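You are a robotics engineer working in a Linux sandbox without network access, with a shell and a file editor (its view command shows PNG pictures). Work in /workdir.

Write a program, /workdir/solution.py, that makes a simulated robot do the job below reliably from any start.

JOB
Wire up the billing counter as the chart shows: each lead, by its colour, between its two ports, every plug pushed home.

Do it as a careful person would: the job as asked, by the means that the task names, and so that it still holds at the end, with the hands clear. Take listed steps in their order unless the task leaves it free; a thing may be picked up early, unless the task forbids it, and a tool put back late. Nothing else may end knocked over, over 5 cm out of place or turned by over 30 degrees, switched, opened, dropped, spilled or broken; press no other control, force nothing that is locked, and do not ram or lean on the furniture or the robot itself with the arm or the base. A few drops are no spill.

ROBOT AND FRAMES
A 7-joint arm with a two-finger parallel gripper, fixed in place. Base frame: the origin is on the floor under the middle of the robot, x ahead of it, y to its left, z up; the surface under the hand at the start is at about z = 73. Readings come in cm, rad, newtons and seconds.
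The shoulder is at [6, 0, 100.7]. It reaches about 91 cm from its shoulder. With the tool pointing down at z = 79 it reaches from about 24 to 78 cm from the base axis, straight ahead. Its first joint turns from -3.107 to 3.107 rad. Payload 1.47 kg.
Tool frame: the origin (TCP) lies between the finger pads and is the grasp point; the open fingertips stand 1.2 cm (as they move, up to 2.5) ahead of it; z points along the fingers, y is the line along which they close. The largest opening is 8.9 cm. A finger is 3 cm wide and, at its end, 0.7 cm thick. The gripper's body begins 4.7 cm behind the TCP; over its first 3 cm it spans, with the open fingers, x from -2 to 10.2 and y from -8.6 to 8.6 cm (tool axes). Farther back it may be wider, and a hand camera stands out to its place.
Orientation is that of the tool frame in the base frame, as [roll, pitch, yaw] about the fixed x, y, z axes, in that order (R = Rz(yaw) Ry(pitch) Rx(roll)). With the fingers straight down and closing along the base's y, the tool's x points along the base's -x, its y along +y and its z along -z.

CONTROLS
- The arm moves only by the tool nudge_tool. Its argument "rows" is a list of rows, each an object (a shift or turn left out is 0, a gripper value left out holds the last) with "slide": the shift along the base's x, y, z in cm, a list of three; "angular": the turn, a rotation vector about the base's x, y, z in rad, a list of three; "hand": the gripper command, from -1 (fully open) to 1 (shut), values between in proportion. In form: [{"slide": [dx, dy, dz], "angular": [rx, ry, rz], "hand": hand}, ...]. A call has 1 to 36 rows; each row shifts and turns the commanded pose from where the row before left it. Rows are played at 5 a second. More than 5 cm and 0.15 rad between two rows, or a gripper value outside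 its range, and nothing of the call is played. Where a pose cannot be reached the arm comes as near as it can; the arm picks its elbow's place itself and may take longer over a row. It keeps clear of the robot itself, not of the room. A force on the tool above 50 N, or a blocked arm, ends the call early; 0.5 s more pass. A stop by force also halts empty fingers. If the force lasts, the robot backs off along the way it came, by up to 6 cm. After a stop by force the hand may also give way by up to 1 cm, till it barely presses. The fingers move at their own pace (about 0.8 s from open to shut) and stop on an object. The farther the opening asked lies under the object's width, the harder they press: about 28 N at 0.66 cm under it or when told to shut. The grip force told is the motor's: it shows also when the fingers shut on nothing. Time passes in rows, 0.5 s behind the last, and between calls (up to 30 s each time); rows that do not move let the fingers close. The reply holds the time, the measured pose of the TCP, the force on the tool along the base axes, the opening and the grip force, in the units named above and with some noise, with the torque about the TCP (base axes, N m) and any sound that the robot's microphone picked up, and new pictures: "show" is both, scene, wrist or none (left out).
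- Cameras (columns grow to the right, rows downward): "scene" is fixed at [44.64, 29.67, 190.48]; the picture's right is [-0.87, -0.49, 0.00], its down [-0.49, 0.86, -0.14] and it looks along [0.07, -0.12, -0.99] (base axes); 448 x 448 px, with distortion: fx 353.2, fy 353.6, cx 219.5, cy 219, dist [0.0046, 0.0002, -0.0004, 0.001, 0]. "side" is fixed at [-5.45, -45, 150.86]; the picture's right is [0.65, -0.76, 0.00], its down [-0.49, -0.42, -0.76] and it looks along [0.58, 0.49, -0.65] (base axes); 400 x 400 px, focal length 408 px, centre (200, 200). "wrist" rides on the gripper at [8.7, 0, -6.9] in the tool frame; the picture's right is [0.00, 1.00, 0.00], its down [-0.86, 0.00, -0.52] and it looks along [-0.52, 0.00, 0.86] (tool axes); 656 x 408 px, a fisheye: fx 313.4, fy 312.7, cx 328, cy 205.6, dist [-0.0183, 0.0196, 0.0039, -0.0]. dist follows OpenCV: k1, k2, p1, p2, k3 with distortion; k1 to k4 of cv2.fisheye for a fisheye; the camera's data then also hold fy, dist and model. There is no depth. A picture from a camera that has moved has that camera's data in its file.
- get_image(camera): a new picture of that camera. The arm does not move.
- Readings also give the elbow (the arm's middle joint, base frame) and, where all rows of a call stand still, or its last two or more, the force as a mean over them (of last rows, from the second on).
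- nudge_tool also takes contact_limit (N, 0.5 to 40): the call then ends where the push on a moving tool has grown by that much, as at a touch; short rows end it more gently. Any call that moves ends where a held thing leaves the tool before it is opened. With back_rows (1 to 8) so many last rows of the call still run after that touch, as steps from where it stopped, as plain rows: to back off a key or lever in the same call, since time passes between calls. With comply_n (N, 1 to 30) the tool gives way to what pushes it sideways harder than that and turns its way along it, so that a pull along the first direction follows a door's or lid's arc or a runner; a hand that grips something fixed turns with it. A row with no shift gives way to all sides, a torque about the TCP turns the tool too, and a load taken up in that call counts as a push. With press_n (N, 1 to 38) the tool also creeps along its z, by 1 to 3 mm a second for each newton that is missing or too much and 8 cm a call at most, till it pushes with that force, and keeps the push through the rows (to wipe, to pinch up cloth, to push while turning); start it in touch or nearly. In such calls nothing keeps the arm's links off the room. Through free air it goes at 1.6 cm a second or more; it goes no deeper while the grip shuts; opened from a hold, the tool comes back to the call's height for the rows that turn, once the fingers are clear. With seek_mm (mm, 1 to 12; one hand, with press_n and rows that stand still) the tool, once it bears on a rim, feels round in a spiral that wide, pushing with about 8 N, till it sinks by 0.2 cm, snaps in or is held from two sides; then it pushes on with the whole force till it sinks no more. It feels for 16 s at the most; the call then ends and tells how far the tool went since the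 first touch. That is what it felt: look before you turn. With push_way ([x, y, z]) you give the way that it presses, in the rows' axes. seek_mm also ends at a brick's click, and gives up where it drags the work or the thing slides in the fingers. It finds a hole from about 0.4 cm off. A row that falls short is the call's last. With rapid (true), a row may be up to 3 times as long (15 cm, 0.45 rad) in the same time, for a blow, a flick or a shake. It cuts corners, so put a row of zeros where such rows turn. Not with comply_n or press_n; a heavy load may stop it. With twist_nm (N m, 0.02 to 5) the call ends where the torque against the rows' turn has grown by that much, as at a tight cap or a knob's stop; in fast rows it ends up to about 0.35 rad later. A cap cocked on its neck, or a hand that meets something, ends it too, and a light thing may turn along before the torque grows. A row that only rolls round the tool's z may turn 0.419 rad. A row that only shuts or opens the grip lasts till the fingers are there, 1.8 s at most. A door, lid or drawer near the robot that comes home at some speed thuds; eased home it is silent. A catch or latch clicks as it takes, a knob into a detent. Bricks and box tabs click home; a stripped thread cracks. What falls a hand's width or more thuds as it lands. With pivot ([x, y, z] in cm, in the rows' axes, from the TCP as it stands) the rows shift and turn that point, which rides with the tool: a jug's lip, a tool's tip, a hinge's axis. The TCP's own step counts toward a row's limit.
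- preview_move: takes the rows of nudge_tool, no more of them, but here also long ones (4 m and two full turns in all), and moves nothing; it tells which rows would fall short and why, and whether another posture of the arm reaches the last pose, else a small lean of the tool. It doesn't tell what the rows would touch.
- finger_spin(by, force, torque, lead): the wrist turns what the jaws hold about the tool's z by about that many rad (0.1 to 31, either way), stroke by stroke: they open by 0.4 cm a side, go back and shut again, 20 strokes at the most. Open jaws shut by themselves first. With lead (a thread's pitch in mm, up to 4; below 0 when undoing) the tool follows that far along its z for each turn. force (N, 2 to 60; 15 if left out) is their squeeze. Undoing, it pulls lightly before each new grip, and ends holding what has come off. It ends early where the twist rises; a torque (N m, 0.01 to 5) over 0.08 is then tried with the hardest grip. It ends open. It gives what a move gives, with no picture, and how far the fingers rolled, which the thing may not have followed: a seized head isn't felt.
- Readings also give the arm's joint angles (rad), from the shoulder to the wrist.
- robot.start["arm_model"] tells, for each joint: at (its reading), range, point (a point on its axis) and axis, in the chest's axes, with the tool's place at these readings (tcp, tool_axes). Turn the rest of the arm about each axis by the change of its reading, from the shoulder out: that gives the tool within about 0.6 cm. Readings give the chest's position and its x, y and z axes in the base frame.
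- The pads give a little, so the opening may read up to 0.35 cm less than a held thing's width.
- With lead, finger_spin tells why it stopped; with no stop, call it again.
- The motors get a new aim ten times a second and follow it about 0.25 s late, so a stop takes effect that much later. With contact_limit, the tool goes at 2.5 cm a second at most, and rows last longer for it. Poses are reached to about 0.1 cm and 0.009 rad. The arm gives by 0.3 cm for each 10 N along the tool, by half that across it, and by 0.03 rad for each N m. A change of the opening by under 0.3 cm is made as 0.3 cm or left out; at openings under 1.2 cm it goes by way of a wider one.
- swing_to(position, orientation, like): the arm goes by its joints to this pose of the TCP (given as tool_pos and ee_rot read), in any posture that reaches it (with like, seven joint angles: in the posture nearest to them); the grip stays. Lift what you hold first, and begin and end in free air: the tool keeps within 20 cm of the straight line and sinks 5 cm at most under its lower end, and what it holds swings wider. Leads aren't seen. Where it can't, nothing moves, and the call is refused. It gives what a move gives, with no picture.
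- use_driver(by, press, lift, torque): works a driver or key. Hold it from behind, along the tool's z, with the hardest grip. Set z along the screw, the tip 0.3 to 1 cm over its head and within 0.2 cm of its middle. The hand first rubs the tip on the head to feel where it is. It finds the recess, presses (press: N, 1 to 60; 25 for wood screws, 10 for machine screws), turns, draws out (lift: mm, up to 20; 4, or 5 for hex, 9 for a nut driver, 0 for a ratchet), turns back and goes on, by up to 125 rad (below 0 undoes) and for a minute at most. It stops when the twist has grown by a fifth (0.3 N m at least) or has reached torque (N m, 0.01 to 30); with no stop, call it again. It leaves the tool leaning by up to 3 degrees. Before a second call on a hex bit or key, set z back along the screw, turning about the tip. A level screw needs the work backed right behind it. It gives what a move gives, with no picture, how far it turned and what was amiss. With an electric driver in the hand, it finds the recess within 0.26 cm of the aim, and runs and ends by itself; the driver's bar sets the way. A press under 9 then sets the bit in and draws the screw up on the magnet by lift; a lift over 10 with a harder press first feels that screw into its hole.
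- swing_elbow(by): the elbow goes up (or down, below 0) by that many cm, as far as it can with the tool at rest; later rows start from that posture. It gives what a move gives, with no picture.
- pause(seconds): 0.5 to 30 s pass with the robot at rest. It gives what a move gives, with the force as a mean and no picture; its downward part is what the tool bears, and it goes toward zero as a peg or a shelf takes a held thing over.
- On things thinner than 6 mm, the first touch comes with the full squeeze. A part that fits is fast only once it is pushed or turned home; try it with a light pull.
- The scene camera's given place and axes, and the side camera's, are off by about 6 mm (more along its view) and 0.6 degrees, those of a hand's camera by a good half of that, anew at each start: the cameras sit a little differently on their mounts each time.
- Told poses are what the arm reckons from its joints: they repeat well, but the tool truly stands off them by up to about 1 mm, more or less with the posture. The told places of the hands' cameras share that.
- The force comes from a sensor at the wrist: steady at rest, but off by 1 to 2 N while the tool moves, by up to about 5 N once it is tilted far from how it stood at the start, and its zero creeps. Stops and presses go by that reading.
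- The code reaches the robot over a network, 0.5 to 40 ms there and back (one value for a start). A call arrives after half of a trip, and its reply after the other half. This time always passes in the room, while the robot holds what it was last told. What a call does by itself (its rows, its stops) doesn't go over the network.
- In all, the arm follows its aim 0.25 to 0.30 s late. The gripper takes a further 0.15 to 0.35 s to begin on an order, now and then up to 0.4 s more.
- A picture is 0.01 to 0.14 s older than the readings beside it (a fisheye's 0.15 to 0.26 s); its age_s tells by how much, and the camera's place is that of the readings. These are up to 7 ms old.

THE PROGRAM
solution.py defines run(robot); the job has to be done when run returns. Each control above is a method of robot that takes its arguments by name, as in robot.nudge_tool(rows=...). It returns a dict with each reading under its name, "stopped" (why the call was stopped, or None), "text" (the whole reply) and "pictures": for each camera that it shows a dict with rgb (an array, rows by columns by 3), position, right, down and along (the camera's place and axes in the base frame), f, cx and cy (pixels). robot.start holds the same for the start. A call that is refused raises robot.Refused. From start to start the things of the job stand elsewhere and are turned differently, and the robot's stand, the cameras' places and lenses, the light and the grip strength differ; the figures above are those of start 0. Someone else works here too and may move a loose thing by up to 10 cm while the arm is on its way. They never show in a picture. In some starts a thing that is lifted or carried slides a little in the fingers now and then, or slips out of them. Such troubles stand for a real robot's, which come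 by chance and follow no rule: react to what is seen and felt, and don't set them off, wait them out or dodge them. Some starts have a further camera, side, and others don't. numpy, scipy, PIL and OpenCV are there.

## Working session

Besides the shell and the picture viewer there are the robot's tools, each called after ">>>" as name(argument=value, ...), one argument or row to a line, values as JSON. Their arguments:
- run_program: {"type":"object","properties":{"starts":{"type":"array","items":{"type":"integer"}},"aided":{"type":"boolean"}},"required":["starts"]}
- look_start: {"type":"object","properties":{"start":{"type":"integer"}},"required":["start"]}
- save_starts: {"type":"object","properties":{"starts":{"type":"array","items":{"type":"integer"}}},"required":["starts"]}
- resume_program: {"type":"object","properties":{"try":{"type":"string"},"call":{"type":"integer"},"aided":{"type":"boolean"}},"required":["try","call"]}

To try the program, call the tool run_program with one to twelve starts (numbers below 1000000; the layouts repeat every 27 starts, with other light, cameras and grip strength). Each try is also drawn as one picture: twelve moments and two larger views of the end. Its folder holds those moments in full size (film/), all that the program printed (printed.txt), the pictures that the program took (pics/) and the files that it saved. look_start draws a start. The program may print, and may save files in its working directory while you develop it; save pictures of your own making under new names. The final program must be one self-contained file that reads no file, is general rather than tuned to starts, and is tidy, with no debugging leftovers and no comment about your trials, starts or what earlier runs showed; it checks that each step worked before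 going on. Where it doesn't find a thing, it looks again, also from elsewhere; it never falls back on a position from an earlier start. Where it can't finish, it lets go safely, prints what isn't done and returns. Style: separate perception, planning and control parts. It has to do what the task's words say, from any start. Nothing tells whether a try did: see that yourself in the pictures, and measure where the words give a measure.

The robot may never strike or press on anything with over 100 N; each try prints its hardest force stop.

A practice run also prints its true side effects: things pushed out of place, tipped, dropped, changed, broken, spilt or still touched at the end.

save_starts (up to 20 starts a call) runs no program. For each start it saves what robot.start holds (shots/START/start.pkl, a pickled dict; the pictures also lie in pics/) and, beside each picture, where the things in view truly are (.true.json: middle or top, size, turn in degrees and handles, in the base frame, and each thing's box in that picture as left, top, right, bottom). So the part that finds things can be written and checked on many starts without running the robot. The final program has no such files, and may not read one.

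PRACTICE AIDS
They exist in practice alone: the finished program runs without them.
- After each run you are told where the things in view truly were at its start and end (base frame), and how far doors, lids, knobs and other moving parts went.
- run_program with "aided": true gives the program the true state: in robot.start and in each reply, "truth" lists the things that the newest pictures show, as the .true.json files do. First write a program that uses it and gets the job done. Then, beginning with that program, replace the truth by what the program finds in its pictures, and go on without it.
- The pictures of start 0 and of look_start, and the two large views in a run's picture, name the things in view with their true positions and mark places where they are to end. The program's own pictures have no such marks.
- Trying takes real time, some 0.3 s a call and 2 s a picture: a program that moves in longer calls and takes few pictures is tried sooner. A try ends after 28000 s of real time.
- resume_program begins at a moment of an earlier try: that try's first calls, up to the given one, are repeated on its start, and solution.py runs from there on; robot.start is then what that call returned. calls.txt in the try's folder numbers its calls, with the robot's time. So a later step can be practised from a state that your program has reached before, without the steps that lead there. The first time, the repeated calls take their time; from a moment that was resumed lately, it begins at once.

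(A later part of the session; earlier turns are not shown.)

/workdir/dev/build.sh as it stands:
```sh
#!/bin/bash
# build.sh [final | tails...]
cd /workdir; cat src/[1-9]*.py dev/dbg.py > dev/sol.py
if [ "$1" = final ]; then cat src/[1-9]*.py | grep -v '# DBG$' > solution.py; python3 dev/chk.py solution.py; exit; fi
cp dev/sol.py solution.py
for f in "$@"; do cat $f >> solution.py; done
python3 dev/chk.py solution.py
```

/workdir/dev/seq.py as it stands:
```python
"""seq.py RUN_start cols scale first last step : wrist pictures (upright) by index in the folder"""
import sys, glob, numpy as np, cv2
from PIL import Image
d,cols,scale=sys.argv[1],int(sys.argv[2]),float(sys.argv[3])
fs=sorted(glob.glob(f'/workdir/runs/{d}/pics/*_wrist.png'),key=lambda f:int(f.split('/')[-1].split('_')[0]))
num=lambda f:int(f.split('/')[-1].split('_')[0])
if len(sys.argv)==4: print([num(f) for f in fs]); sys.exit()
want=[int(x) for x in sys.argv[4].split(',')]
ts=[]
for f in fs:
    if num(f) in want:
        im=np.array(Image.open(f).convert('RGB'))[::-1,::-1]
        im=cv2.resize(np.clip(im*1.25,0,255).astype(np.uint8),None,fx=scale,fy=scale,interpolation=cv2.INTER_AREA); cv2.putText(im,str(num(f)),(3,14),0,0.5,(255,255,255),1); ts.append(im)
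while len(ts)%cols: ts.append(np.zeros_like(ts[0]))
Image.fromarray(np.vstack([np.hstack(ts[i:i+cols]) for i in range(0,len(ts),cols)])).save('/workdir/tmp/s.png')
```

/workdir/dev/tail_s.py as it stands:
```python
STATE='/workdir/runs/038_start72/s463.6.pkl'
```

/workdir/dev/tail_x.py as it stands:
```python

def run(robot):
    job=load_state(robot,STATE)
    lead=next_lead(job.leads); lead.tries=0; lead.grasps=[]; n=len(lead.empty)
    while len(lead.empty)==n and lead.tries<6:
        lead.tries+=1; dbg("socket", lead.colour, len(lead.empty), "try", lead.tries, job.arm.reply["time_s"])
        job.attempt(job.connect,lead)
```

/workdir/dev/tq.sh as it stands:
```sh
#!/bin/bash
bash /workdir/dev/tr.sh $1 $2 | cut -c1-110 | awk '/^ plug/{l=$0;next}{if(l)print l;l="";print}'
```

View /workdir/tmp/s.png

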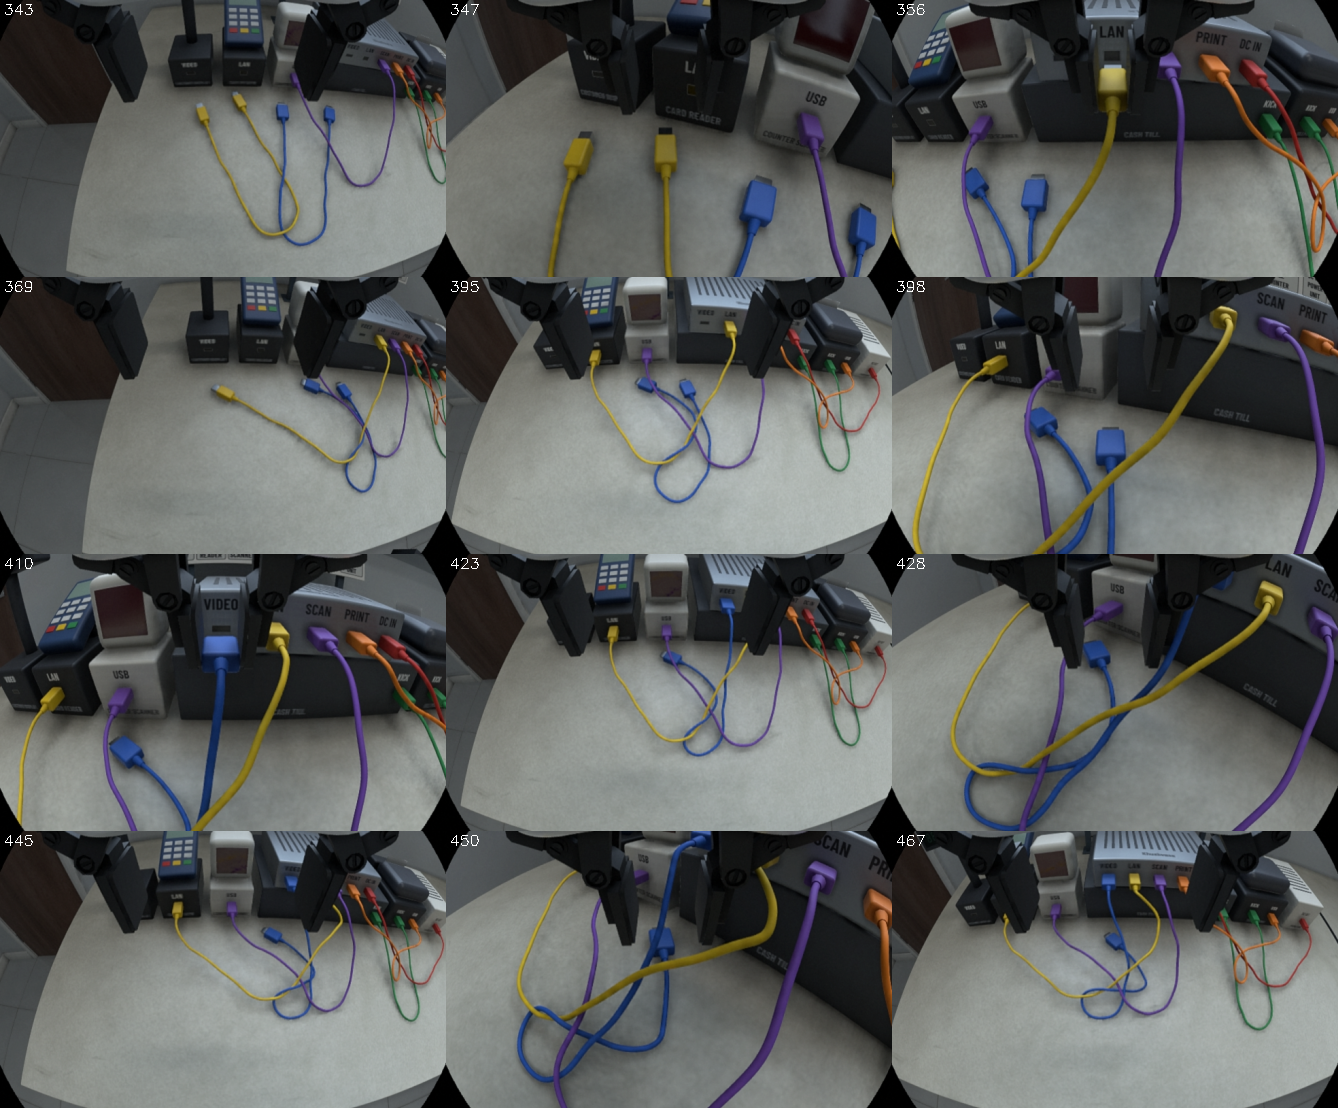

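```bash
cd /workdir; python3 dev/seq.py 043_start92 4 0.5
```

```text
[0, 4, 5, 7, 8, 9, 11, 12, 13, 15, 20, 21, 22, 24, 25, 26, 28, 34, 39, 42, 44, 47, 51, 71, 74, 78, 96, 98, 102, 111, 122, 126, 131, 140, 150, 154, 158, 175, 179, 188, 198, 202, 205, 222, 226, 239, 249, 256, 273, 275, 278, 281, 284, 289, 293, 296, 301, 305, 308, 312, 317, 320, 324, 329, 332, 342, 351, 354, 358, 373, 383, 387, 390, 407, 409, 412, 420, 429, 432, 435, 451, 454, 462, 471, 474, 478, 486, 496, 499, 503, 513, 522, 525, 528, 538, 547, 550, 555, 567, 576, 579, 582, 583, 597, 600, 604, 608, 736, 741, 747, 751, 755, 760, 769, 778, 782, 784, 786, 788, 790, 794, 796, 799, 801, 803, 805, 807]
```

```bash
cd /workdir; python3 dev/seq.py 043_start92 4 0.5 42,47,74,98,122,126,154,158,179,198,202,205,222,226,249,256,273,275,278,296
```

```text
(no output)
```

View /workdir/tmp/s.png

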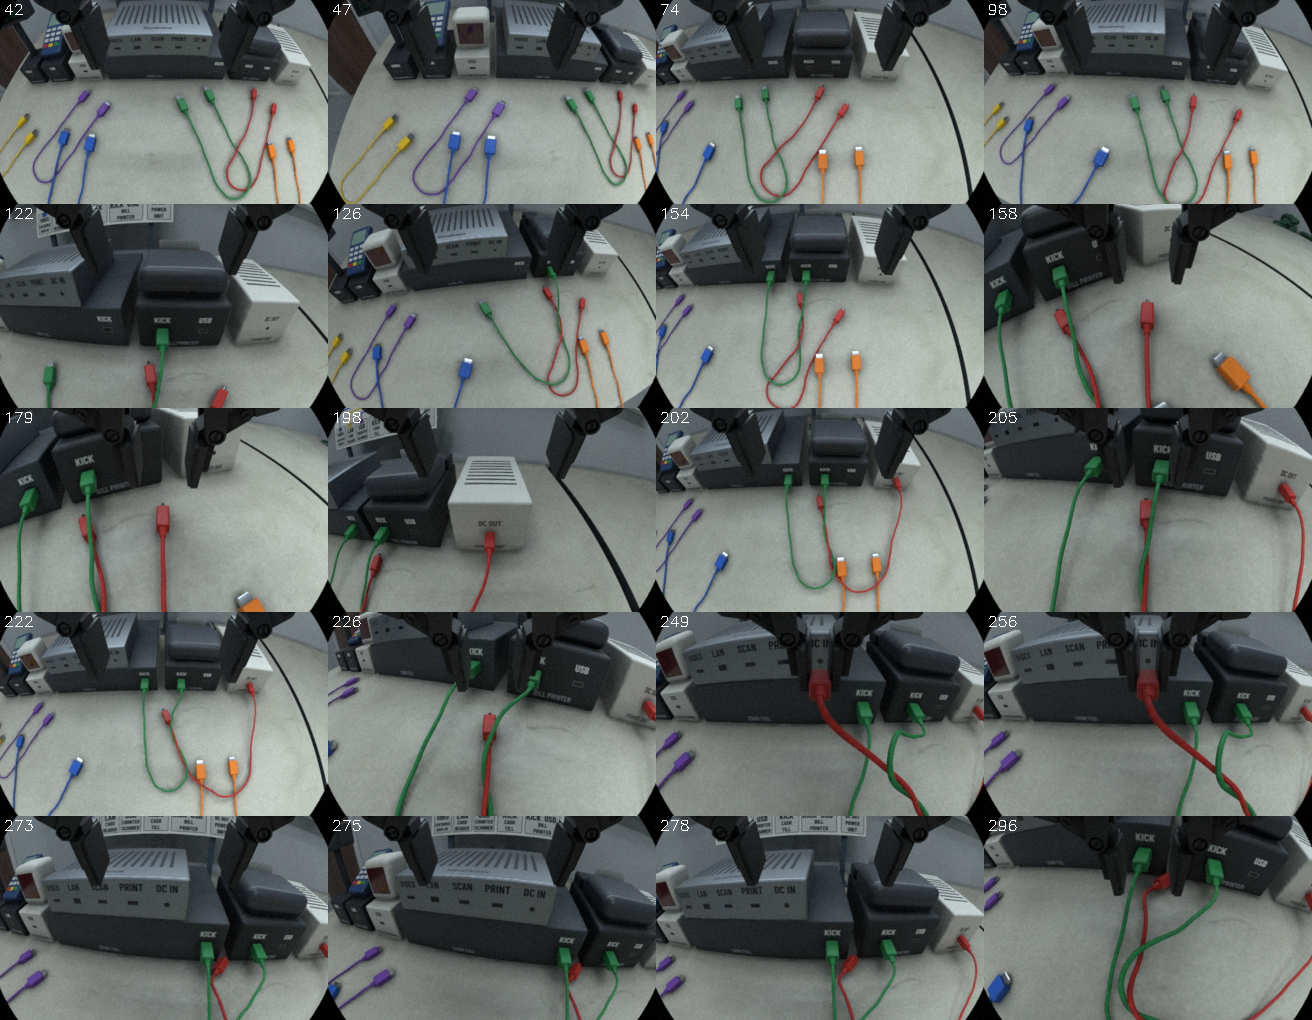

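```bash
cd /workdir; bash dev/build.sh; cat dev/tr.sh dev/sm.py dev/rs.sh
```

```text
unused ['load_state']
#!/bin/bash
# tr.sh RUN_start colour : plug/aside/trouble lines of that colour's tries
awk -v c="$2" '/^socket/{on=($2==c)} on && /^socket|^  plug|^  aside|^TROUBLE|^NOTE|^  held/' /workdir/runs/$1/log.txt | sed 's/  */ /g; s/direct/D/; s/ASIDE/A/; s/ side / s/; s/ tilt / t/; s/ cost / c/; s/ cord / L/' | cut -c1-110
import sys,glob,re
# one line per start: sequence of tries
for d in sorted(glob.glob(f'/workdir/runs/{sys.argv[1]}_start*'),key=lambda d:int(d.split('start')[1])):
    try: L=open(d+'/log.txt').read().split('\n')
    except: print(d,'no log'); continue
    out=[]; chk=False; dev=[]
    for l in L:
        if l.startswith('survey'): out.append('S'+l.split(']')[1].split('[')[0].strip().replace(' ','/'))
        if l.startswith('socket'): out.append(' '+l.split()[1][:2]); chk='check' in l
        if l.startswith('  aside'): out.append('~')
        if "'contact_limit'" not in l and l.startswith('  plug'): det='DETOUR' in l
        if l.startswith('  held') and det: out.append('^'); det=False
        if l.startswith('  held'): out.append('.' if abs(float(l.split('drop')[1].split()[0]))<.25 else '%')
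        if l.startswith('  out') and 'seek' in l: out.append('s')
        if l.startswith('  out') and 'SNAP' in l and not out[-1].isdigit(): out.append(str(round(sum(float(x)**2 for x in l.split('[')[2].split(']')[0].split())**.5)))
        if l.startswith('  seated'):
            w=l.split(); ok=float(w[2])>.55
            out.append(('' if chk else '+') if ok else '-')
            if chk and ok: dev.append((float(w[1])-float(w[4]),float(w[2])))
        if 'heard' in l:
            for h in re.findall(r"heard: ([^']*)",l):
                if h!='snap': out.append('<'+h+'>')
        if l.startswith('NOTE'): out.append('{'+l[5:]+'}')
        if l.startswith('TROUBLE'): out.append('!('+' '.join(l.split()[-3:])+')')
    print(d.split('start')[1],''.join(out), f'[{min(dev)[0]:.2f} {max(dev)[0]:.2f} f{min(f for _,f in dev):.2f}]' if dev else '')
#!/bin/bash
# rs.sh RUN_start time [tail]: build with the tail and the state at that time; prints the call number
cd /workdir; echo "STATE='/workdir/runs/$1/s$2.pkl'" > dev/tail_s.py; bash dev/build.sh dev/tail_s.py ${3:-dev/tail_x.py}; grep " $2 s" runs/$1/calls.txt
```

>>> run_program(
  starts=[92,96,87,88],
)

```text
start 92: the program ran to its end; ended at 1252 s after 491 calls; force stops 1, the hardest at 62 N; side effects: none; picture: runs/044_start92/film.png
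truly, at the start (base frame, cm): yellow lead middle [29.8, 49.9, 73.3]; yellow plug middle [43.0, 44.4, 73.7], turned -127.0 degrees; yellow plug middle [38.6, 38.6, 73.7], turned -127.0 degrees; blue lead middle [25.8, 25.2, 73.4]; blue plug middle [39.8, 27.4, 73.7], turned -96.0 degrees; blue plug middle [39.0, 20.2, 73.6], turned -96.0 degrees; purple lead middle [37.4, 28.7, 73.3]; purple plug middle [51.0, 24.8, 73.6], turned -121.0 degrees; purple plug middle [47.3, 18.6, 73.6], turned -121.0 degrees; green lead middle [36.9, -7.2, 73.4]; green plug middle [48.6, 0.7, 73.7], turned -69.0 degrees; green plug middle [51.2, -5.9, 73.7], turned -74.0 degrees; red lead middle [37.7, -14.5, 73.4]; red plug middle [51.6, -18.9, 73.7], turned -112.0 degrees; red plug middle [47.1, -24.1, 73.7], turned -123.0 degrees; orange lead middle [22.7, -23.2, 73.1]
truly, at the end (base frame, cm): yellow lead middle [43.2, 21.6, 76.8]; yellow plug middle [55.1, 34.5, 77.0], turned -89.0 degrees; yellow plug middle [55.1, 10.2, 83.4], turned -90.0 degrees; blue lead middle [44.4, 28.8, 76.7]; blue plug middle [54.9, 44.5, 77.0], turned -89.0 degrees; blue plug middle [54.9, 14.4, 83.3], turned -90.0 degrees; purple lead middle [42.6, 14.5, 76.7]; purple plug middle [54.9, 24.5, 77.0], turned -90.0 degrees; purple plug middle [54.9, 6.0, 83.4], turned -90.0 degrees; green lead middle [41.8, -13.2, 74.7]; green plug middle [55.1, -8.2, 77.0], turned -90.0 degrees; green plug middle [55.1, -16.5, 77.0], turned -89.0 degrees; red lead middle [45.2, -17.8, 76.8]; red plug middle [54.9, -2.4, 83.5], turned -90.0 degrees; red plug middle [55.0, -34.5, 77.0], turned -91.0 degrees; orange lead middle [43.2, -9.7, 76.9]
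All plugs are home.

start 96: the program ran to its end; ended at 2185 s after 745 calls; force stops 0; side effects: none; picture: runs/044_start96/film.png
truly, at the start (base frame, cm): yellow lead middle [13.3, 53.9, 73.4]; yellow plug middle [15.4, 67.9, 73.7], turned -26.0 degrees; yellow plug middle [22.2, 65.3, 73.7], turned -23.0 degrees; blue lead middle [15.2, 49.9, 73.4]; blue plug middle [24.5, 60.5, 73.7], turned -51.0 degrees; blue plug middle [28.4, 54.6, 73.6], turned -56.0 degrees; purple lead middle [32.2, 31.6, 73.3]; purple plug middle [33.6, 45.6, 73.6], turned -20.0 degrees; purple plug middle [40.4, 43.1, 73.6], turned -20.0 degrees; green lead middle [41.7, 19.1, 73.3]; green plug middle [41.2, 33.2, 73.7], turned -18.0 degrees; green plug middle [48.3, 31.8, 73.7], turned -13.0 degrees; red lead middle [41.9, 12.1, 73.4]; red plug middle [49.0, 24.2, 73.7], turned -37.0 degrees; red plug middle [53.9, 19.4, 73.7], turned -47.0 degrees; orange lead middle [54.3, -5.0, 73.3]
truly, at the end (base frame, cm): yellow lead middle [26.8, 49.6, 76.4]; yellow plug middle [25.2, 66.9, 77.0], turned -43.0 degrees; yellow plug middle [42.3, 49.7, 83.4], turned -47.0 degrees; blue lead middle [28.4, 46.3, 75.4]; blue plug middle [35.2, 52.1, 73.6], turned -32.0 degrees; blue plug middle [39.2, 52.5, 83.5], turned -45.0 degrees; purple lead middle [31.1, 43.6, 76.6]; purple plug middle [32.1, 59.7, 77.0], turned -43.0 degrees; purple plug middle [45.1, 46.7, 83.3], turned -49.0 degrees; green lead middle [48.3, 24.9, 74.5]; green plug middle [55.4, 36.7, 77.0], turned -45.0 degrees; green plug middle [61.2, 30.9, 77.0], turned -46.0 degrees; red lead middle [55.1, 22.7, 76.8]; red plug middle [51.2, 40.7, 83.4], turned -45.0 degrees; red plug middle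 [73.8, 18.0, 77.0], turned -46.0 degrees; orange lead middle [48.1, 27.2, 76.9]
Setback: the fingers could not slide to the plug.
Setback: the fingers did not close on the plug as planned.
Setback: the fingers came down on something.
Setback: the fingers came down on something.
Setback: the fingers came down on something.
Setback: the fingers came down on something.
Setback: the lead caught on something.
Setback: the lead caught on something.
Setback: the fingers did not close on the plug as planned.
Setback: the fingers did not close on the plug as planned.
Setback: the fingers came down on something.
Setback: the fingers came down on something.
Setback: the lead caught on something.
Setback: the lead caught on something.
Setback: the lead caught on something.
Setback: the fingers came down on something.
Plugs that were not seen to be home: left blue

start 87: the program ran to its end; ended at 1668 s after 620 calls; force stops 0; side effects: none; picture: runs/044_start87/film.png
truly, at the start (base frame, cm): yellow lead middle [45.4, 31.9, 73.3]; yellow plug middle [54.1, 43.2, 73.7], turned -52.0 degrees; yellow plug middle [58.5, 37.5, 73.7], turned -52.0 degrees; blue lead middle [28.6, 14.4, 73.2]; blue plug middle [42.7, 14.7, 73.6], turned -103.0 degrees; blue plug middle [41.0, 7.7, 73.6], turned -104.0 degrees; purple lead middle [41.2, 8.1, 73.3]; purple plug middle [55.1, 10.4, 73.6], turned -95.0 degrees; purple plug middle [54.4, 3.3, 73.6], turned -95.0 degrees; green lead middle [42.9, -14.2, 73.7]; green plug middle [52.0, -3.5, 73.7], turned -55.0 degrees; green plug middle [56.1, -9.4, 73.7], turned -55.0 degrees; red lead middle [31.9, -16.0, 73.3]; red plug middle [45.8, -18.2, 73.7], turned -114.0 degrees; red plug middle [42.9, -24.8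, 73.7], turned -114.0 degrees; orange lead middle [42.9, -35.6, 73.3]
truly, at the end (base frame, cm): yellow lead middle [51.9, 15.5, 76.3]; yellow plug middle [60.1, 29.5, 77.0], turned -91.0 degrees; yellow plug middle [60.1, 5.2, 83.4], turned -90.0 degrees; blue lead middle [52.5, 21.3, 76.8]; blue plug middle [59.9, 39.4, 77.0], turned -87.0 degrees; blue plug middle [59.9, 9.4, 83.4], turned -90.0 degrees; purple lead middle [48.6, 11.7, 76.5]; purple plug middle [59.9, 19.5, 77.0], turned -91.0 degrees; purple plug middle [59.9, 1.0, 83.4], turned -90.0 degrees; green lead middle [47.8, -21.0, 75.0]; green plug middle [60.1, -13.2, 77.0], turned -89.0 degrees; green plug middle [60.1, -21.5, 77.0], turned -91.0 degrees; red lead middle [50.1, -23.3, 77.5]; red plug middle [59.9, -7.4, 83.4], turned -58.0 degrees; red plug middle [59.9, -39.5, 77.0], turned -91.0 degrees; orange lead middle [49.2, -13.2, 77.5]
Setback: the red plug did not go into its port.
Setback: the fingers could not slide to the plug.
Setback: the fingers did not close on the plug as planned.
All plugs are home.

start 88: the program ran to its end; ended at 1179 s after 418 calls; force stops 0; side effects: none; picture: runs/044_start88/film.png
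truly, at the start (base frame, cm): yellow lead middle [-2.5, 60.3, 73.3]; yellow plug middle [8.6, 69.2, 73.7], turned -66.0 degrees; yellow plug middle [11.6, 62.7, 73.7], turned -66.0 degrees; blue lead middle [19.5, 47.6, 73.3]; blue plug middle [27.4, 59.3, 73.6], turned -49.0 degrees; blue plug middle [32.1, 53.8, 73.6], turned -49.0 degrees; purple lead middle [26.7, 35.9, 73.3]; purple plug middle [34.1, 47.9, 73.6], turned -46.0 degrees; purple plug middle [39.1, 42.6, 73.6], turned -46.0 degrees; green lead middle [37.2, 27.5, 73.3]; green plug middle [42.5, 40.7, 73.7], turned -37.0 degrees; green plug middle [48.3, 36.4, 73.7], turned -37.0 degrees; red lead middle [47.4, 13.6, 73.3]; red plug middle [53.8, 26.1, 73.7], turned -42.0 degrees; red plug middle [59.1, 21.3, 73.7], turned -42.0 degrees; orange lead middle [62.4, -5.0, 73.3]
truly, at the end (base frame, cm): yellow lead middle [25.9, 49.5, 76.7]; yellow plug middle [25.2, 66.9, 77.0], turned -45.0 degrees; yellow plug middle [42.4, 49.8, 83.4], turned -45.0 degrees; blue lead middle [22.4, 55.4, 76.5]; blue plug middle [18.0, 73.8, 77.0], turned -44.0 degrees; blue plug middle [39.2, 52.6, 83.3], turned -46.0 degrees; purple lead middle [30.6, 43.8, 76.6]; purple plug middle [32.1, 59.7, 76.9], turned -44.0 degrees; purple plug middle [45.2, 46.6, 83.4], turned -45.0 degrees; green lead middle [48.9, 24.1, 74.7]; green plug middle [55.4, 36.7, 77.0], turned -45.0 degrees; green plug middle [61.3, 30.8, 77.0], turned -45.0 degrees; red lead middle [55.1, 22.8, 76.6]; red plug middle [51.2, 40.7, 83.4], turned -45.0 degrees; red plug middle [73.8, 18.0, 76.9], turned -46.0 degrees; orange lead middle [48.1, 27.2, 76.9]
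Setback: the plug slipped out of the fingers.
All plugs are home.
```

```bash
cd /workdir; python3 dev/sm.py 044; bash dev/tq.sh 044_start96 blue | head -80; echo; bash dev/tr.sh 044_start96 BLUE | head -30
```

```text
87 S16/12 gr.21+ gr.21+ or.19+ or.28+ re~ re.21+ re~ re~ re^%..!(into its port) re---~ re.16+ BL~ ye.14+ ye~ ye.21+ PU~ bl.20+ bl!(to the plug) bl^.25+ pu^.20+ pu~!(plug as planned) pu~ pu.23+ ch [-0.18 0.09 f0.83]
88 S15/12 bl.19+ bl.18+ pu<thud>!(of the fingers) pu.22+ pu.26+ ye.19+ ye~ ye.19+ RE~ gr.20+ gr.25+ re.24+ re.20+ or.15+ or.20+ ch [-0.05 0.05 f0.87]
92 S16/12 BL~ RE~ gr.20+ gr.19+ re~ re.26+ re~ re^.<pop>%8+ or^.18+ or.20+ PU~ bl.21+ bl~ bl.14+ pu.22+ pu.21+ ye.19+ ye.20+ ch [-0.06 0.04 f0.87]
96 S16/12 gr.25+ gr.21+ re!(to the plug) re~ re.22+ re!(plug as planned) re.20+ or.19+ or.18+ BL~ pu.21+ pu.28+ BL~ ye.17+ ye.19+ bl.16+ bl~ bl~!(down on something) bl~!(down on something) bl~!(down on something) bl~!(down on something) bl~{pull [2. 2. 2.]}!(caught on something) bl~{pull [3. 0. 1.]}!(caught on something) bl~!(plug as planned) bl~ bl~ bl{hooked [ 2.  0. -2.]}~!(plug as planned) bl~!(down on something) bl~!(down on something) bl~{pull [3. 1. 2.]}!(caught on something) bl~{pull [2. 1. 2.]}!(caught on something) bl~{pull [2. 0. 2.]}!(caught on something) bl~ bl{hooked [-1. -1. -3.]}~!(down on something) ch [-0.15 0.13 f0.78]
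socket blue 2 try 1 1017.4
 plug [-6.87 12.01] 0.35 0.93 L36 -> 9 D c3.5 at -0.6 w2.2 o3.1 s1 t0.25 k 81
 held [0.04 0.08] drop 0.14 pitch 0.03 fit 0.75 port [0.05 0.01] 0.82 k 82
socket blue 1 try 1 1077.6
 plug [-4.96 18.69] 1.04 0.9 L36 -> 40 A c16.4 at -7.3 w0.4 o1.6 s-1 t0.00 k 85
 aside to [-7. 13.5] 1.2 c46.7 turn 0.14
socket blue 1 try 2 1122.7
 plug [-3.81 10.92] 0.7 0.81 L36 -> 40 A c15.8 at -4.5 w0.4 o1.6 s-1 t0.20 k 87
 aside to [-7. 11.5] -0.18 c46.3 turn -0.43
TROUBLE the fingers came down on something
socket blue 1 try 3 1166.2
 plug [-3.89 10.81] 0.69 0.83 L36 -> 40 A c46.8 at -4.5 w0.4 o1.6 s-1 t0.20 k 90
 aside to [-7. 10.5] 0.1 c14.7 turn -0.28
TROUBLE the fingers came down on something
socket blue 1 try 4 1231.1
 plug [-3.8 10.81] 0.69 0.94 L36 -> 40 A c43.4 at -10.6 w0.4 o1.6 s1 t0.00 k 92
 aside to [-7. 11.5] -0.21 c40.4 turn -0.55
TROUBLE the fingers came down on something
socket blue 1 try 5 1268.8
 plug [-3.8 10.77] 0.68 0.98 L36 -> 40 A c47.2 at -10.0 w0.4 o1.6 s1 t0.00 k 96
 aside to [-7. 11.5] -0.23 c25.1 turn -0.72
TROUBLE the fingers came down on something
socket blue 1 try 6 1358.2
 plug [-3.8 10.82] 0.67 0.83 L36 -> 40 A c55.5 at -6.5 w0.4 o1.6 s-1 t0.00 k 99
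 aside to [-8. 11.5] -0.16 c27.5 turn -0.39
NOTE pull [2. 2. 2.]
TROUBLE the lead caught on something
socket blue 1 try 7 1430.0
 plug [-3.3 10.02] 0.57 0.75 L36 -> 40 A c57.6 at -13.6 w0.4 o1.6 s1 t0.00 k 101
 aside to [-7. 11.5] -0.38 c59.9 turn -0.5
NOTE pull [3. 0. 1.]
TROUBLE the lead caught on something
socket blue 1 try 8 1479.6
 plug [-3.82 10.42] 0.51 0.87 L36 -> 40 A c50.9 at -13.5 w0.4 o1.6 s1 t0.00 k 104
 aside to [-7. 11.5] -0.33 c56.1 turn -0.29
TROUBLE the fingers did not close on the plug as planned
socket blue 1 try 9 1526.2
 plug [-2.61 9.98] 0.21 0.8 L36 -> 40 A c49.9 at -5.4 w0.4 o1.6 s1 t0.20 k 106
 aside to [-7. 11.5] -0.33 c15.9 turn -0.52
socket blue 1 try 10 1567.3
 plug [-5.12 10.95] 0.11 0.77 L36 -> 40 A c45.5 at -1.0 w2.2 o3.8 s1 t0.25 k 108
 aside to [-7. 14.5] 0.37 c4.9 turn -0.09
socket blue 1 try 11 1610.9
NOTE hooked [ 2. 0. -2.]
 plug [-4.1 14.44] 0.45 0.92 L36 -> 40 A c22.8 at -2.0 w2.2 o3.1 s-1 t0.50 k 110
 aside to [-7. 23.5] 0.63 c4.3 turn -0.18
TROUBLE the fingers did not close on the plug as planned
socket blue 1 try 12 1653.7
 plug [-3.52 14.54] 0.55 0.91 L36 -> 40 A c53.5 at -6.5 w0.4 o1.6 s-1 t0.00 k 112
 aside to [-7. 13.5] 0.29 c25.8 turn -0.25
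TROUBLE the fingers came down on something
socket blue 1 try 13 1700.2
 plug [-3.33 14.48] 0.42 0.93 L36 -> 40 A c52.3 at -4.5 w0.4 o1.6 s-1 t0.20 k 114
 aside to [-9. 22.5] -0.96 c23.7 turn 0.0
TROUBLE the fingers came down on something
socket blue 1 try 14 1746.5
 plug [-3. 14.45] 0.62 0.91 L36 -> 40 A c59.8 at -6.5 w0.4 o1.6 s-1 t0.20 k 118
 aside to [-7. 13.5] 0.23 c44.0 turn -0.3
NOTE pull [3. 1. 2.]
TROUBLE the lead caught on something
socket blue 1 try 15 1880.8
 plug [-3.03 12.58] 0.24 0.8 L36 -> 40 A c47.7 at -6.5 w0.4 o1.6 s1 t0.00 k 120
 aside to [-7. 12.5] 0.02 c40.9 turn -0.17
NOTE pull [2. 1. 2.]
TROUBLE the lead caught on something
socket blue 1 try 16 1928.3
 plug [-3.16 11.72] 0.07 0.78 L36 -> 40 A c55.8 at -6.5 w0.4 o1.6 s1 t0.00 k 123
 aside to [-12. 19.5] -0.72 c43.0 turn -0.78
NOTE pull [2. 0. 2.]
TROUBLE the lead caught on something
socket blue 1 try 17 1980.4
 plug [-3.36 11.87] 0.09 0.96 L36 -> 40 A c62.0 at -12.8 w0.4 o1.6 s1 t0.00 k 126
 aside to [-7. 12.5] -0.17 c72.6 turn 0.08
socket blue 1 try 18 2040.9
 plug [-5.41 12.07] 0.23 0.84 L36 -> 40 A c41.8 at -14.7 w0.4 o1.6 s1 t0.00 k 128
NOTE hooked [-1. -1. -3.]
 plug [-4.61 11.93] 0.22 0.94 L36 -> 40 A c46.5 at -15.1 w0.4 o1.6 s1 t0.00 k 129
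 aside to [-7. 14.5] -0.82 c113.6 turn -0.7
TROUBLE the fingers came down on something

socket BLUE for purple 641.0
 plug [-7.72 18.47] -0.18 0.86 L36 -> 40 A c5.8 at -0.6 w2.2 o3.8 s1 t0.25 k 48
 plug [-7.72 18.47] -0.18 0.86 L36 -> 9 A c5.8 at -0.6 w2.2 o3.8 s1 t0.25 k 49
 plug [-7.7 18.49] -0.19 0.92 L36 -> 9 A c5.8 at -0.6 w2.2 o3.8 s1 t0.25 k 50
 aside to [-7. 12.5] -0.42 c2.9 turn 0.12
socket BLUE for yellow 807.4
 plug [-6.23 25.45] -0.13 0.87 L36 -> 40 A c5.8 at -0.6 w2.2 o3.8 s1 t0.25 k 62
 plug [-6.23 25.45] -0.13 0.87 L36 -> 9 A c5.8 at -0.6 w2.2 o3.8 s1 t0.25 k 63
 plug [-6.21 25.5 ] -0.12 0.92 L36 -> 40 A c5.8 at -0.6 w2.2 o3.8 s1 t0.25 k 64
 aside to [-7. 22.5] -0.26 c3.8 turn 0.12
```

```bash
cd /workdir; python3 dev/seq.py 044_start96 4 0.5; grep -n '^socket' runs/044_start96/log.txt | head -20; grep -E ' (641.0|807.4|1017.4|1077.6|1122.7|1166.2) s' runs/044_start96/calls.txt
```

```text
[0, 4, 5, 7, 8, 9, 11, 12, 13, 19, 20, 21, 23, 24, 25, 27, 28, 32, 37, 41, 44, 46, 50, 54, 67, 79, 83, 87, 98, 110, 113, 117, 128, 131, 149, 152, 162, 173, 177, 180, 185, 189, 194, 208, 213, 222, 232, 235, 238, 247, 257, 260, 265, 273, 286, 289, 293, 309, 311, 314, 322, 332, 335, 338, 347, 356, 360, 363, 381, 383, 386, 394, 404, 407, 411, 420, 428, 439, 442, 445, 456, 468, 471, 475, 490, 494, 501, 504, 510, 517, 520, 526, 529, 536, 542, 548, 551, 558, 573, 577, 589, 592, 596, 605, 608, 621, 624, 641, 645, 653, 657, 664, 668, 674, 677, 684, 690, 696, 712, 715, 727, 730, 734, 746, 750, 756, 770, 773, 781, 786, 789, 791, 793, 795, 797, 801, 803, 805, 807, 809]
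35:socket green 2 try 1 118.4
74:socket green 1 try 1 179.8
109:socket red 2 try 1 237.3
127:socket red 2 try 2 268.2
153:socket red 2 try 3 311.0
191:socket red 1 try 1 370.8
224:socket red 1 try 2 444.1
259:socket orange 2 try 1 508.2
294:socket orange 1 try 1 572.6
330:socket BLUE for purple 641.0
356:socket purple 2 try 1 699.6
390:socket purple 1 try 1 751.3
423:socket BLUE for yellow 807.4
451:socket yellow 2 try 1 864.5
485:socket yellow 1 try 1 923.7
528:socket blue 2 try 1 1017.4
568:socket blue 1 try 1 1077.6
589:socket blue 1 try 2 1122.7
604:socket blue 1 try 3 1166.2
625:socket blue 1 try 4 1231.1
244 641.0 s nudge_tool
310 807.4 s nudge_tool
388 1017.4 s nudge_tool
416 1077.6 s nudge_tool
433 1122.7 s nudge_tool
443 1166.2 s nudge_tool
```

```bash
cd /workdir; python3 dev/seq.py 044_start96 3 0.68 46,286,309,360,381,407,442,445,468,471,490,494
```

```text
(no output)
```

View /workdir/tmp/s.png

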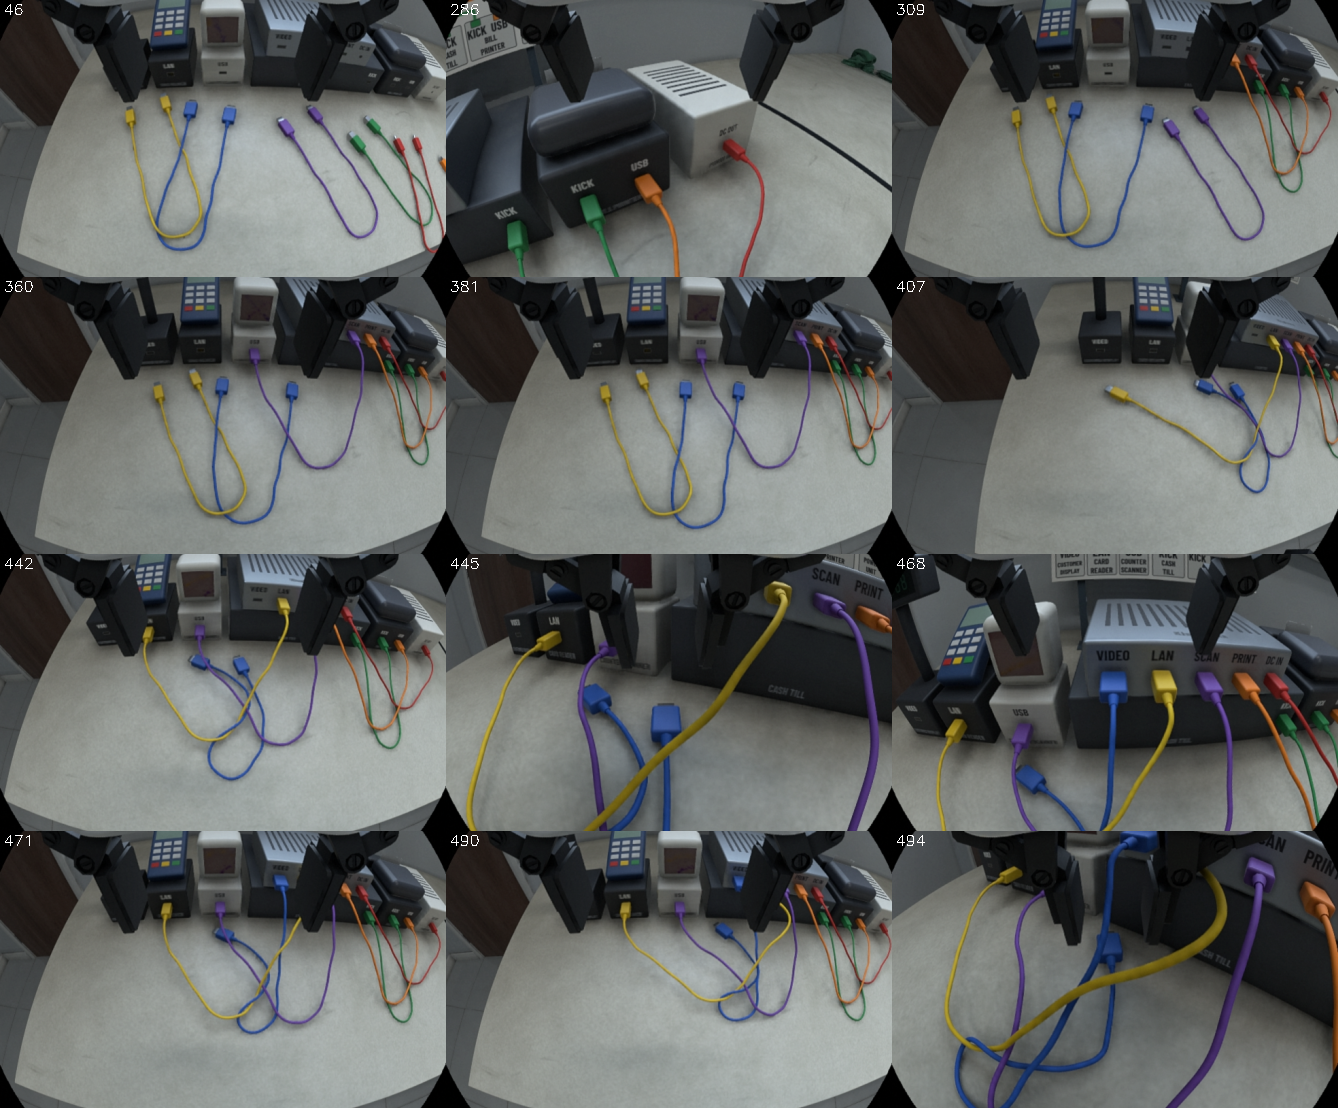

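```bash
cd /workdir; sed -n '568,720p' runs/044_start96/log.txt | sed "s/'contact_limit'/cl/; s/q\[[^]]*\]//; s/  */ /g" | cut -c1-150 | grep -v swing | head -120
```

```text
socket blue 1 try 1 1077.6
 play 4 {cl: 5.0} t1085.4 p[24.9 38.11 97.08] F[ 0.9 0.1 -0.4] g8.88 
 play 4 {'show': 'wrist'} t1088.4 p[17.91 45.18 96.97] F[ 0.9 -0.2 -0.3] g8.88 
 plug [-4.91 18.65] 1.02 0.89 cord 36 -> 40 ASIDE cost 16.5 at -7.4 w0.4 o1.6 side -1 tilt 0.20 k 84
 play 1 {cl: 5.0} t1097.4 p[22.62 40.35 96.96] F[ 0.7 -0.2 -0.5] g3.52 
 play 3 {cl: 5.0} t1103.1 p[29.95 47.52 89.09] F[ 0.9 0.1 -0.2] g3.52 
 play 5 {cl: 5.0, 'show': 'wrist'} t1107.3 p[31.2 48.87 81.68] F[ 0.8 -0.4 -0.4] g3.52 
 plug [-4.96 18.69] 1.04 0.9 cord 36 -> 40 ASIDE cost 16.4 at -7.3 w0.4 o1.6 side -1 tilt 0.00 k 85
 aside to [-7. 13.5] 1.2 cost 46.7 turn 0.14
 play 2 {cl: 10} t1110.0 p[31.39 49.38 78.63] F[ 0.7 -0.4 0.2] g1.64 
 play 6 {cl: 6} t1111.7 p[31.27 49.43 75.62] F[ 0.2 -0.6 0.8] g1.64 
 play 2 {} t1112.7 p[31.36 49.39 75.56] F[ 0.2 -0.6 0.3] g1.64 
 play 1 {} t1114.1 p[31.36 49.38 75.58] F[ 0.2 -0.7 0.3] g0.32 
 play 1 {cl: 6.0} t1115.0 p[31.31 49.35 76.52] F[ 0. -0.5 -0.6] g0.32 
 play 3 {cl: 6.0} t1117.9 p[34.56 44.48 76.52] F[0.2 1.3 0.1] g0.32 
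 play 1 {cl: 5} t1118.8 p[34.69 44.49 75.75] F[0.1 1.1 0.7] g0.32 
 play 1 {} t1120.2 p[34.66 44.5 75.67] F[0.1 0.5 0.2] g1.64 
 play 1 {cl: 5.0} t1121.5 p[34.61 44.39 77.71] F[ 0.1 -0.4 -1.1] g1.64 
 play 1 {} t1122.7 p[34.58 44.42 77.69] F[-0.3 0.8 -0.9] g3.4 
socket blue 1 try 2 1122.7
 play 3 {cl: 5.0} t1127.8 p[34.67 44.46 89.07] F[ 0.9 -0.3 -0.6] g3.44 
 play 4 {cl: 5.0} t1133.9 p[26.56 36.39 96.86] F[ 0.8 -0.3 -0.4] g8.88 
 play 4 {'show': 'wrist'} t1142.0 p[16.19 46.86 96.98] F[ 0.8 -0.5 -0.4] g8.88 
 plug [-3.88 10.75] 0.69 0.85 cord 36 -> 40 ASIDE cost 15.6 at -4.5 w0.4 o1.6 side -1 tilt 0.20 k 86
 play 1 {cl: 5.0} t1151.0 p[26.04 36.99 97.02] F[ 0.6 -0.3 -0.1] g3.52 
 play 4 {cl: 5.0} t1157.0 p[34.04 44.88 88.97] F[ 0.7 -0.4 -0.4] g3.52 
 play 5 {cl: 5.0, 'show': 'wrist'} t1161.3 p[36.01 47. 81.75] F[ 0.7 -0.2 -0.1] g3.52 
 plug [-3.81 10.92] 0.7 0.81 cord 36 -> 40 ASIDE cost 15.8 at -4.5 w0.4 o1.6 side -1 tilt 0.20 k 87
 aside to [-7. 11.5] -0.18 cost 46.3 turn -0.43
 play 1 {cl: 10} t1164.7 p[36.07 47.1 78.92] F[-0.1 -1.4 0.7] g1.64 
 play 6 {cl: 6} t1166.2 p[36.14 47.21 78.14] F[ 0.1 -2.1 3.1] g1.64 stopped in row 4: the force on the tool changed by as much as was aske ["stopped i
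TROUBLE the fingers came down on something
socket blue 1 try 3 1166.2
 play 3 {cl: 5.0} t1171.1 p[36.06 47.16 88.85] F[ 0.6 -0.5 -0.7] g1.64 
 play 4 {cl: 5.0} t1178.2 p[25.95 37.08 97. ] F[ 0.9 -0.4 -0.4] g8.88 
 play 4 {'show': 'wrist'} t1186.7 p[26.05 37.03 97.06] F[ 0.7 -0.4 -0.3] g8.88 
 plug [-3.83 10.75] 0.67 0.83 cord 36 -> 40 ASIDE cost 44.8 at -11.7 w0.4 o1.6 side 1 tilt 0.00 k 88
 play 1 {cl: 5.0} t1189.2 p[26.05 37.03 97.06] F[ 0.8 -0.3 -0.3] g3.44 
 play 3 {cl: 5.0} t1193.8 p[30.04 40.97 88.9 ] F[ 0.8 -0.3 -0.3] g3.44 
 play 5 {cl: 5.0, 'show': 'wrist'} t1198.0 p[29.97 41. 81.55] F[ 0.9 -0.5 -0.1] g3.44 
 plug [-3.81 10.92] 0.72 0.91 cord 36 -> 40 ASIDE cost 52.0 at -6.4 w0.4 o1.6 side -1 tilt 0.00 k 89
 play 2 {cl: 5.0} t1202.1 p[30.07 40.99 89.08] F[ 0.7 -0.3 -0.3] g3.44 
 play 3 {cl: 5.0} t1206.5 p[26. 37. 96.92] F[ 0.8 -0.3 -0.2] g8.88 
 play 1 {cl: 5.0} t1215.6 p[26.47 36.55 97.01] F[ 0.7 -0.4 0. ] g3.56 
 play 3 {cl: 5.0} t1221.5 p[34. 43.99 88.95] F[ 0.5 -0.8 -0.1] g3.56 
 play 5 {cl: 5.0, 'show': 'wrist'} t1225.8 p[35.58 45.65 81.54] F[ 0.5 -0.5 -0.1] g3.56 
 plug [-3.89 10.81] 0.69 0.83 cord 36 -> 40 ASIDE cost 46.8 at -4.5 w0.4 o1.6 side -1 tilt 0.20 k 90
 aside to [-7. 10.5] 0.1 cost 14.7 turn -0.28
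 play 2 {cl: 10} t1229.7 p[36.03 47.07 78.9 ] F[ 0.5 -0.8 1.2] g1.56 
 play 6 {cl: 6} t1231.1 p[36.12 47.09 77.96] F[ 0.4 -1.1 2.1] g1.56 stopped in row 5: the force on the tool changed by as much as was aske ["stopped i
TROUBLE the fingers came down on something
socket blue 1 try 4 1231.1
 play 3 {cl: 5.0} t1236.1 p[36.09 47.04 88.91] F[ 0.6 -0.2 -0.1] g1.56 
 play 4 {cl: 5.0} t1243.2 p[26. 37. 96.97] F[ 0.6 -0.3 0.1] g8.88 
 play 4 {'show': 'wrist'} t1251.6 p[23.93 39.17 97. ] F[ 0.9 -0.6 -0.1] g8.88 
 plug [-3.82 10.73] 0.67 0.84 cord 36 -> 40 ASIDE cost 40.3 at -10.6 w0.4 o1.6 side 1 tilt 0.00 k 91
 play 1 {cl: 5.0} t1254.1 p[23.93 39.17 96.99] F[ 0.6 -0.5 -0.3] g3.52 
 play 6 {cl: 5.0} t1259.3 p[31.71 41.91 89.03] F[ 0.9 -0.6 0.2] g3.52 
 play 5 {cl: 5.0, 'show': 'wrist'} t1263.4 p[31.71 41.86 81.53] F[ 0.8 -0.3 -0.1] g3.52 
 plug [-3.8 10.81] 0.69 0.94 cord 36 -> 40 ASIDE cost 43.4 at -10.6 w0.4 o1.6 side 1 tilt 0.00 k 92
 aside to [-7. 11.5] -0.21 cost 40.4 turn -0.55
 play 1 {cl: 10} t1266.7 p[31.81 41.83 78.57] F[ 0.9 -0.4 0. ] g1.6 
 play 5 {cl: 6} t1268.8 p[31.93 41.93 76.07] F[2.1 0.8 2.7] g1.64 stopped in row 5: the force on the tool changed by as much as was aske ["stopped in 
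TROUBLE the fingers came down on something
socket blue 1 try 5 1268.8
 play 3 {cl: 5.0} t1274.6 p[31.75 41.75 88.89] F[ 0.8 -0.2 -0.3] g1.6 
 play 3 {cl: 5.0} t1279.5 p[26.47 36.46 96.97] F[ 1. -0.3 0. ] g8.88 
 play 4 {'show': 'wrist'} t1282.3 p[21.79 41.21 97. ] F[ 1.2 -0.5 0.1] g8.88 
 plug [-3.78 10.74] 0.68 0.84 cord 36 -> 40 ASIDE cost 23.6 at -10.0 w0.4 o1.6 side 1 tilt 0.00 k 93
 play 1 {cl: 5.0} t1284.8 p[21.79 41.21 97. ] F[ 1.1 -0.7 0.2] g3.48 
 play 4 {cl: 5.0} t1291.2 p[33.8 42.33 88.94] F[ 0.9 -0.7 -0.1] g3.48 
 play 5 {cl: 5.0, 'show': 'wrist'} t1295.3 p[33.7 42.28 81.6 ] F[ 1.1 -0.4 0.4] g3.48 
 plug [-3.77 10.79] 0.69 0.97 cord 36 -> 40 ASIDE cost 52.3 at -6.4 w0.4 o1.6 side -1 tilt 0.00 k 94
 play 2 {cl: 5.0} t1299.4 p[33.67 42.26 89.08] F[ 0.9 -0.6 0.2] g3.48 
 play 3 {cl: 5.0} t1304.8 p[27.22 35.79 96.92] F[ 1.1 -0.5 0.3] g8.88 
 play 1 {cl: 5.0} t1313.5 p[26.48 36.52 96.97] F[ 0.8 -0.4 0. ] g3.48 
 play 3 {cl: 5.0} t1319.4 p[33.94 44.02 89.01] F[ 0.7 -0.6 -0.1] g3.48 
 play 5 {cl: 5.0, 'show': 'wrist'} t1323.7 p[35.62 45.68 81.56] F[ 1. -0.8 0. ] g3.48 
 plug [-3.83 10.89] 0.69 0.8 cord 36 -> 40 ASIDE cost 47.4 at -10.0 w0.4 o1.6 side 1 tilt 0.00 k 95
 play 2 {cl: 5.0} t1328.0 p[35.65 45.68 89.03] F[ 1.1 -0.6 -0.1] g3.48 
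 play 4 {cl: 5.0} t1334.6 p[26.53 36.53 96.92] F[ 0.9 -0.5 -0.1] g8.88 
 play 1 {cl: 5.0} t1343.5 p[27.24 35.81 97.03] F[ 0.8 -0.3 -0.1] g3.52 
 play 3 {cl: 5.0} t1348.9 p[33.7 42.28 88.96] F[ 0.9 -0.4 0. ] g3.52 
 play 5 {cl: 5.0, 'show': 'wrist'} t1353.0 p[33.65 42.26 81.53] F[ 0.9 -0.4 0.1] g3.52 
 plug [-3.8 10.77] 0.68 0.98 cord 36 -> 40 ASIDE cost 47.2 at -10.0 w0.4 o1.6 side 1 tilt 0.00 k 96
 aside to [-7. 11.5] -0.23 cost 25.1 turn -0.72
 play 1 {cl: 10} t1356.2 p[33.77 42.11 78.63] F[ 0.9 -0.4 0.2] g1.6 
 play 6 {cl: 6} t1358.2 p[33.95 42.39 76.23] F[2.1 0.4 2.5] g1.6 stopped in row 6: the force on the tool changed by as much as was aske ["stopped in r
TROUBLE the fingers came down on something
socket blue 1 try 6 1358.2
 play 3 {cl: 5.0} t1363.9 p[33.77 42.14 88.91] F[ 0.7 -0.3 -0.4] g1.6 
 play 3 {cl: 5.0} t1369.3 p[27.3 35.72 97. ] F[ 0.7 -0.5 -0.2] g8.88 
 play 4 {'show': 'wrist'} t1371.7 p[26.02 37. 97.05] F[ 0.8 -0.7 -0.1] g8.88 
 plug [-3.72 10.73] 0.67 0.78 cord 36 -> 40 ASIDE cost 26.0 at -10.0 w0.4 o1.6 side 1 tilt 0.00 k 97
 play 1 {cl: 5.0} t1373.9 p[26.02 37. 97.04] F[ 0.9 -0.3 -0.3] g3.52 
 play 3 {cl: 5.0} t1379.4 p[33.68 42.3 88.96] F[ 0.7 -0.4 -0.3] g3.52 
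 play 5 {cl: 5.0, 'show': 'wrist'} t1383.5 p[33.67 42.32 81.55] F[ 0.9 -0.3 -0.3] g3.52 
 plug [-3.72 10.76] 0.66 0.97 cord 36 -> 40 ASIDE cost 56.5 at -6.5 w0.4 o1.6 side -1 tilt 0.00 k 98
 play 2 {cl: 5.0} t1387.8 p[33.66 42.38 89.03] F[ 0.7 -0.5 -0.4] g3.52 
 play 3 {cl: 5.0} t1393.3 p[27.13 35.85 97.01] F[ 0.7 -0.4 -0.2] g8.84 
 play 1 {cl: 5.0} t1401.8 p[26.53 36.47 97. ] F[ 0.6 -0.5 -0.3] g3.52 
 play 3 {cl: 5.0} t1407.6 p[33.9 43.95 88.99] F[ 0.7 -0.7 -0.1] g3.52 
 play 5 {cl: 5.0, 'show': 'wrist'} t1411.9 p[35.62 45.6 81.55] F[ 0.7 -0.7 0.1] g3.52 
 plug [-3.8 10.82] 0.67 0.83 cord 36 -> 40 ASIDE cost 55.5 at -6.5 w0.4 o1.6 side -1 tilt 0.00 k 99
 aside to [-8. 11.5] -0.16 cost 27.5 turn -0.39
 play 1 {cl: 10} t1415.3 p[35.63 45.66 78.56] F[ 0.6 -0.4 0.1] g1.64 
 play 5 {cl: 6} t1417.1 p[35.64 45.85 75.92] F[0.7 0. 5.4] g1.64 
 play 2 {} t1418.0 p[35.65 45.75 75.93] F[1.1 0.8 4.9] g1.64 
 play 2 {} t1419.0 p[35.59 45.65 75.92] F[1.2 0.9 4.3] g1.64 
 play 1 {} t1420.4 p[35.46 45.64 75.84] F[0.9 0.6 4. ] g0.36 
 play 1 {cl: 6.0} t1422.0 p[35.63 45.56 76.31] F[ 0. -1.5 -1.5] g0.36 
 play 4 {cl: 6.0} t1424.0 p[33.22 45.28 76.96] F[1.7 1. 1.6] g0.32 stopped in row 3: the force on the tool changed by as much as was aske ["stopped in
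 play 2 {cl: 6.0} t1425.4 p[32.61 45.2 77.34] F[2.8 1.4 2.2] g0.32 stopped in row 2: the force on the tool changed by as much as was aske ["stopped in
NOTE pull [2. 2. 2.]
TROUBLE the lead caught on something
 play 2 {cl: 5.0} t1426.7 p[33.98 46.5 77.15] F[ 0. -0.9 -0.8] g0.32 
 play 2 {cl: 6.0} t1428.9 p[35.52 45.62 76.52] F[ 0.4 -0.7 0.5] g0.32 
 play 1 {} t1430.0 p[35.52 45.62 76.53] F[ 0.2 -0.9 0.3] g1.52 
socket blue 1 try 7 1430.0
 play 3 {cl: 5.0} t1435.6 p[35.49 45.56 88.95] F[ 0.6 -0.4 -0.3] g1.52 
```

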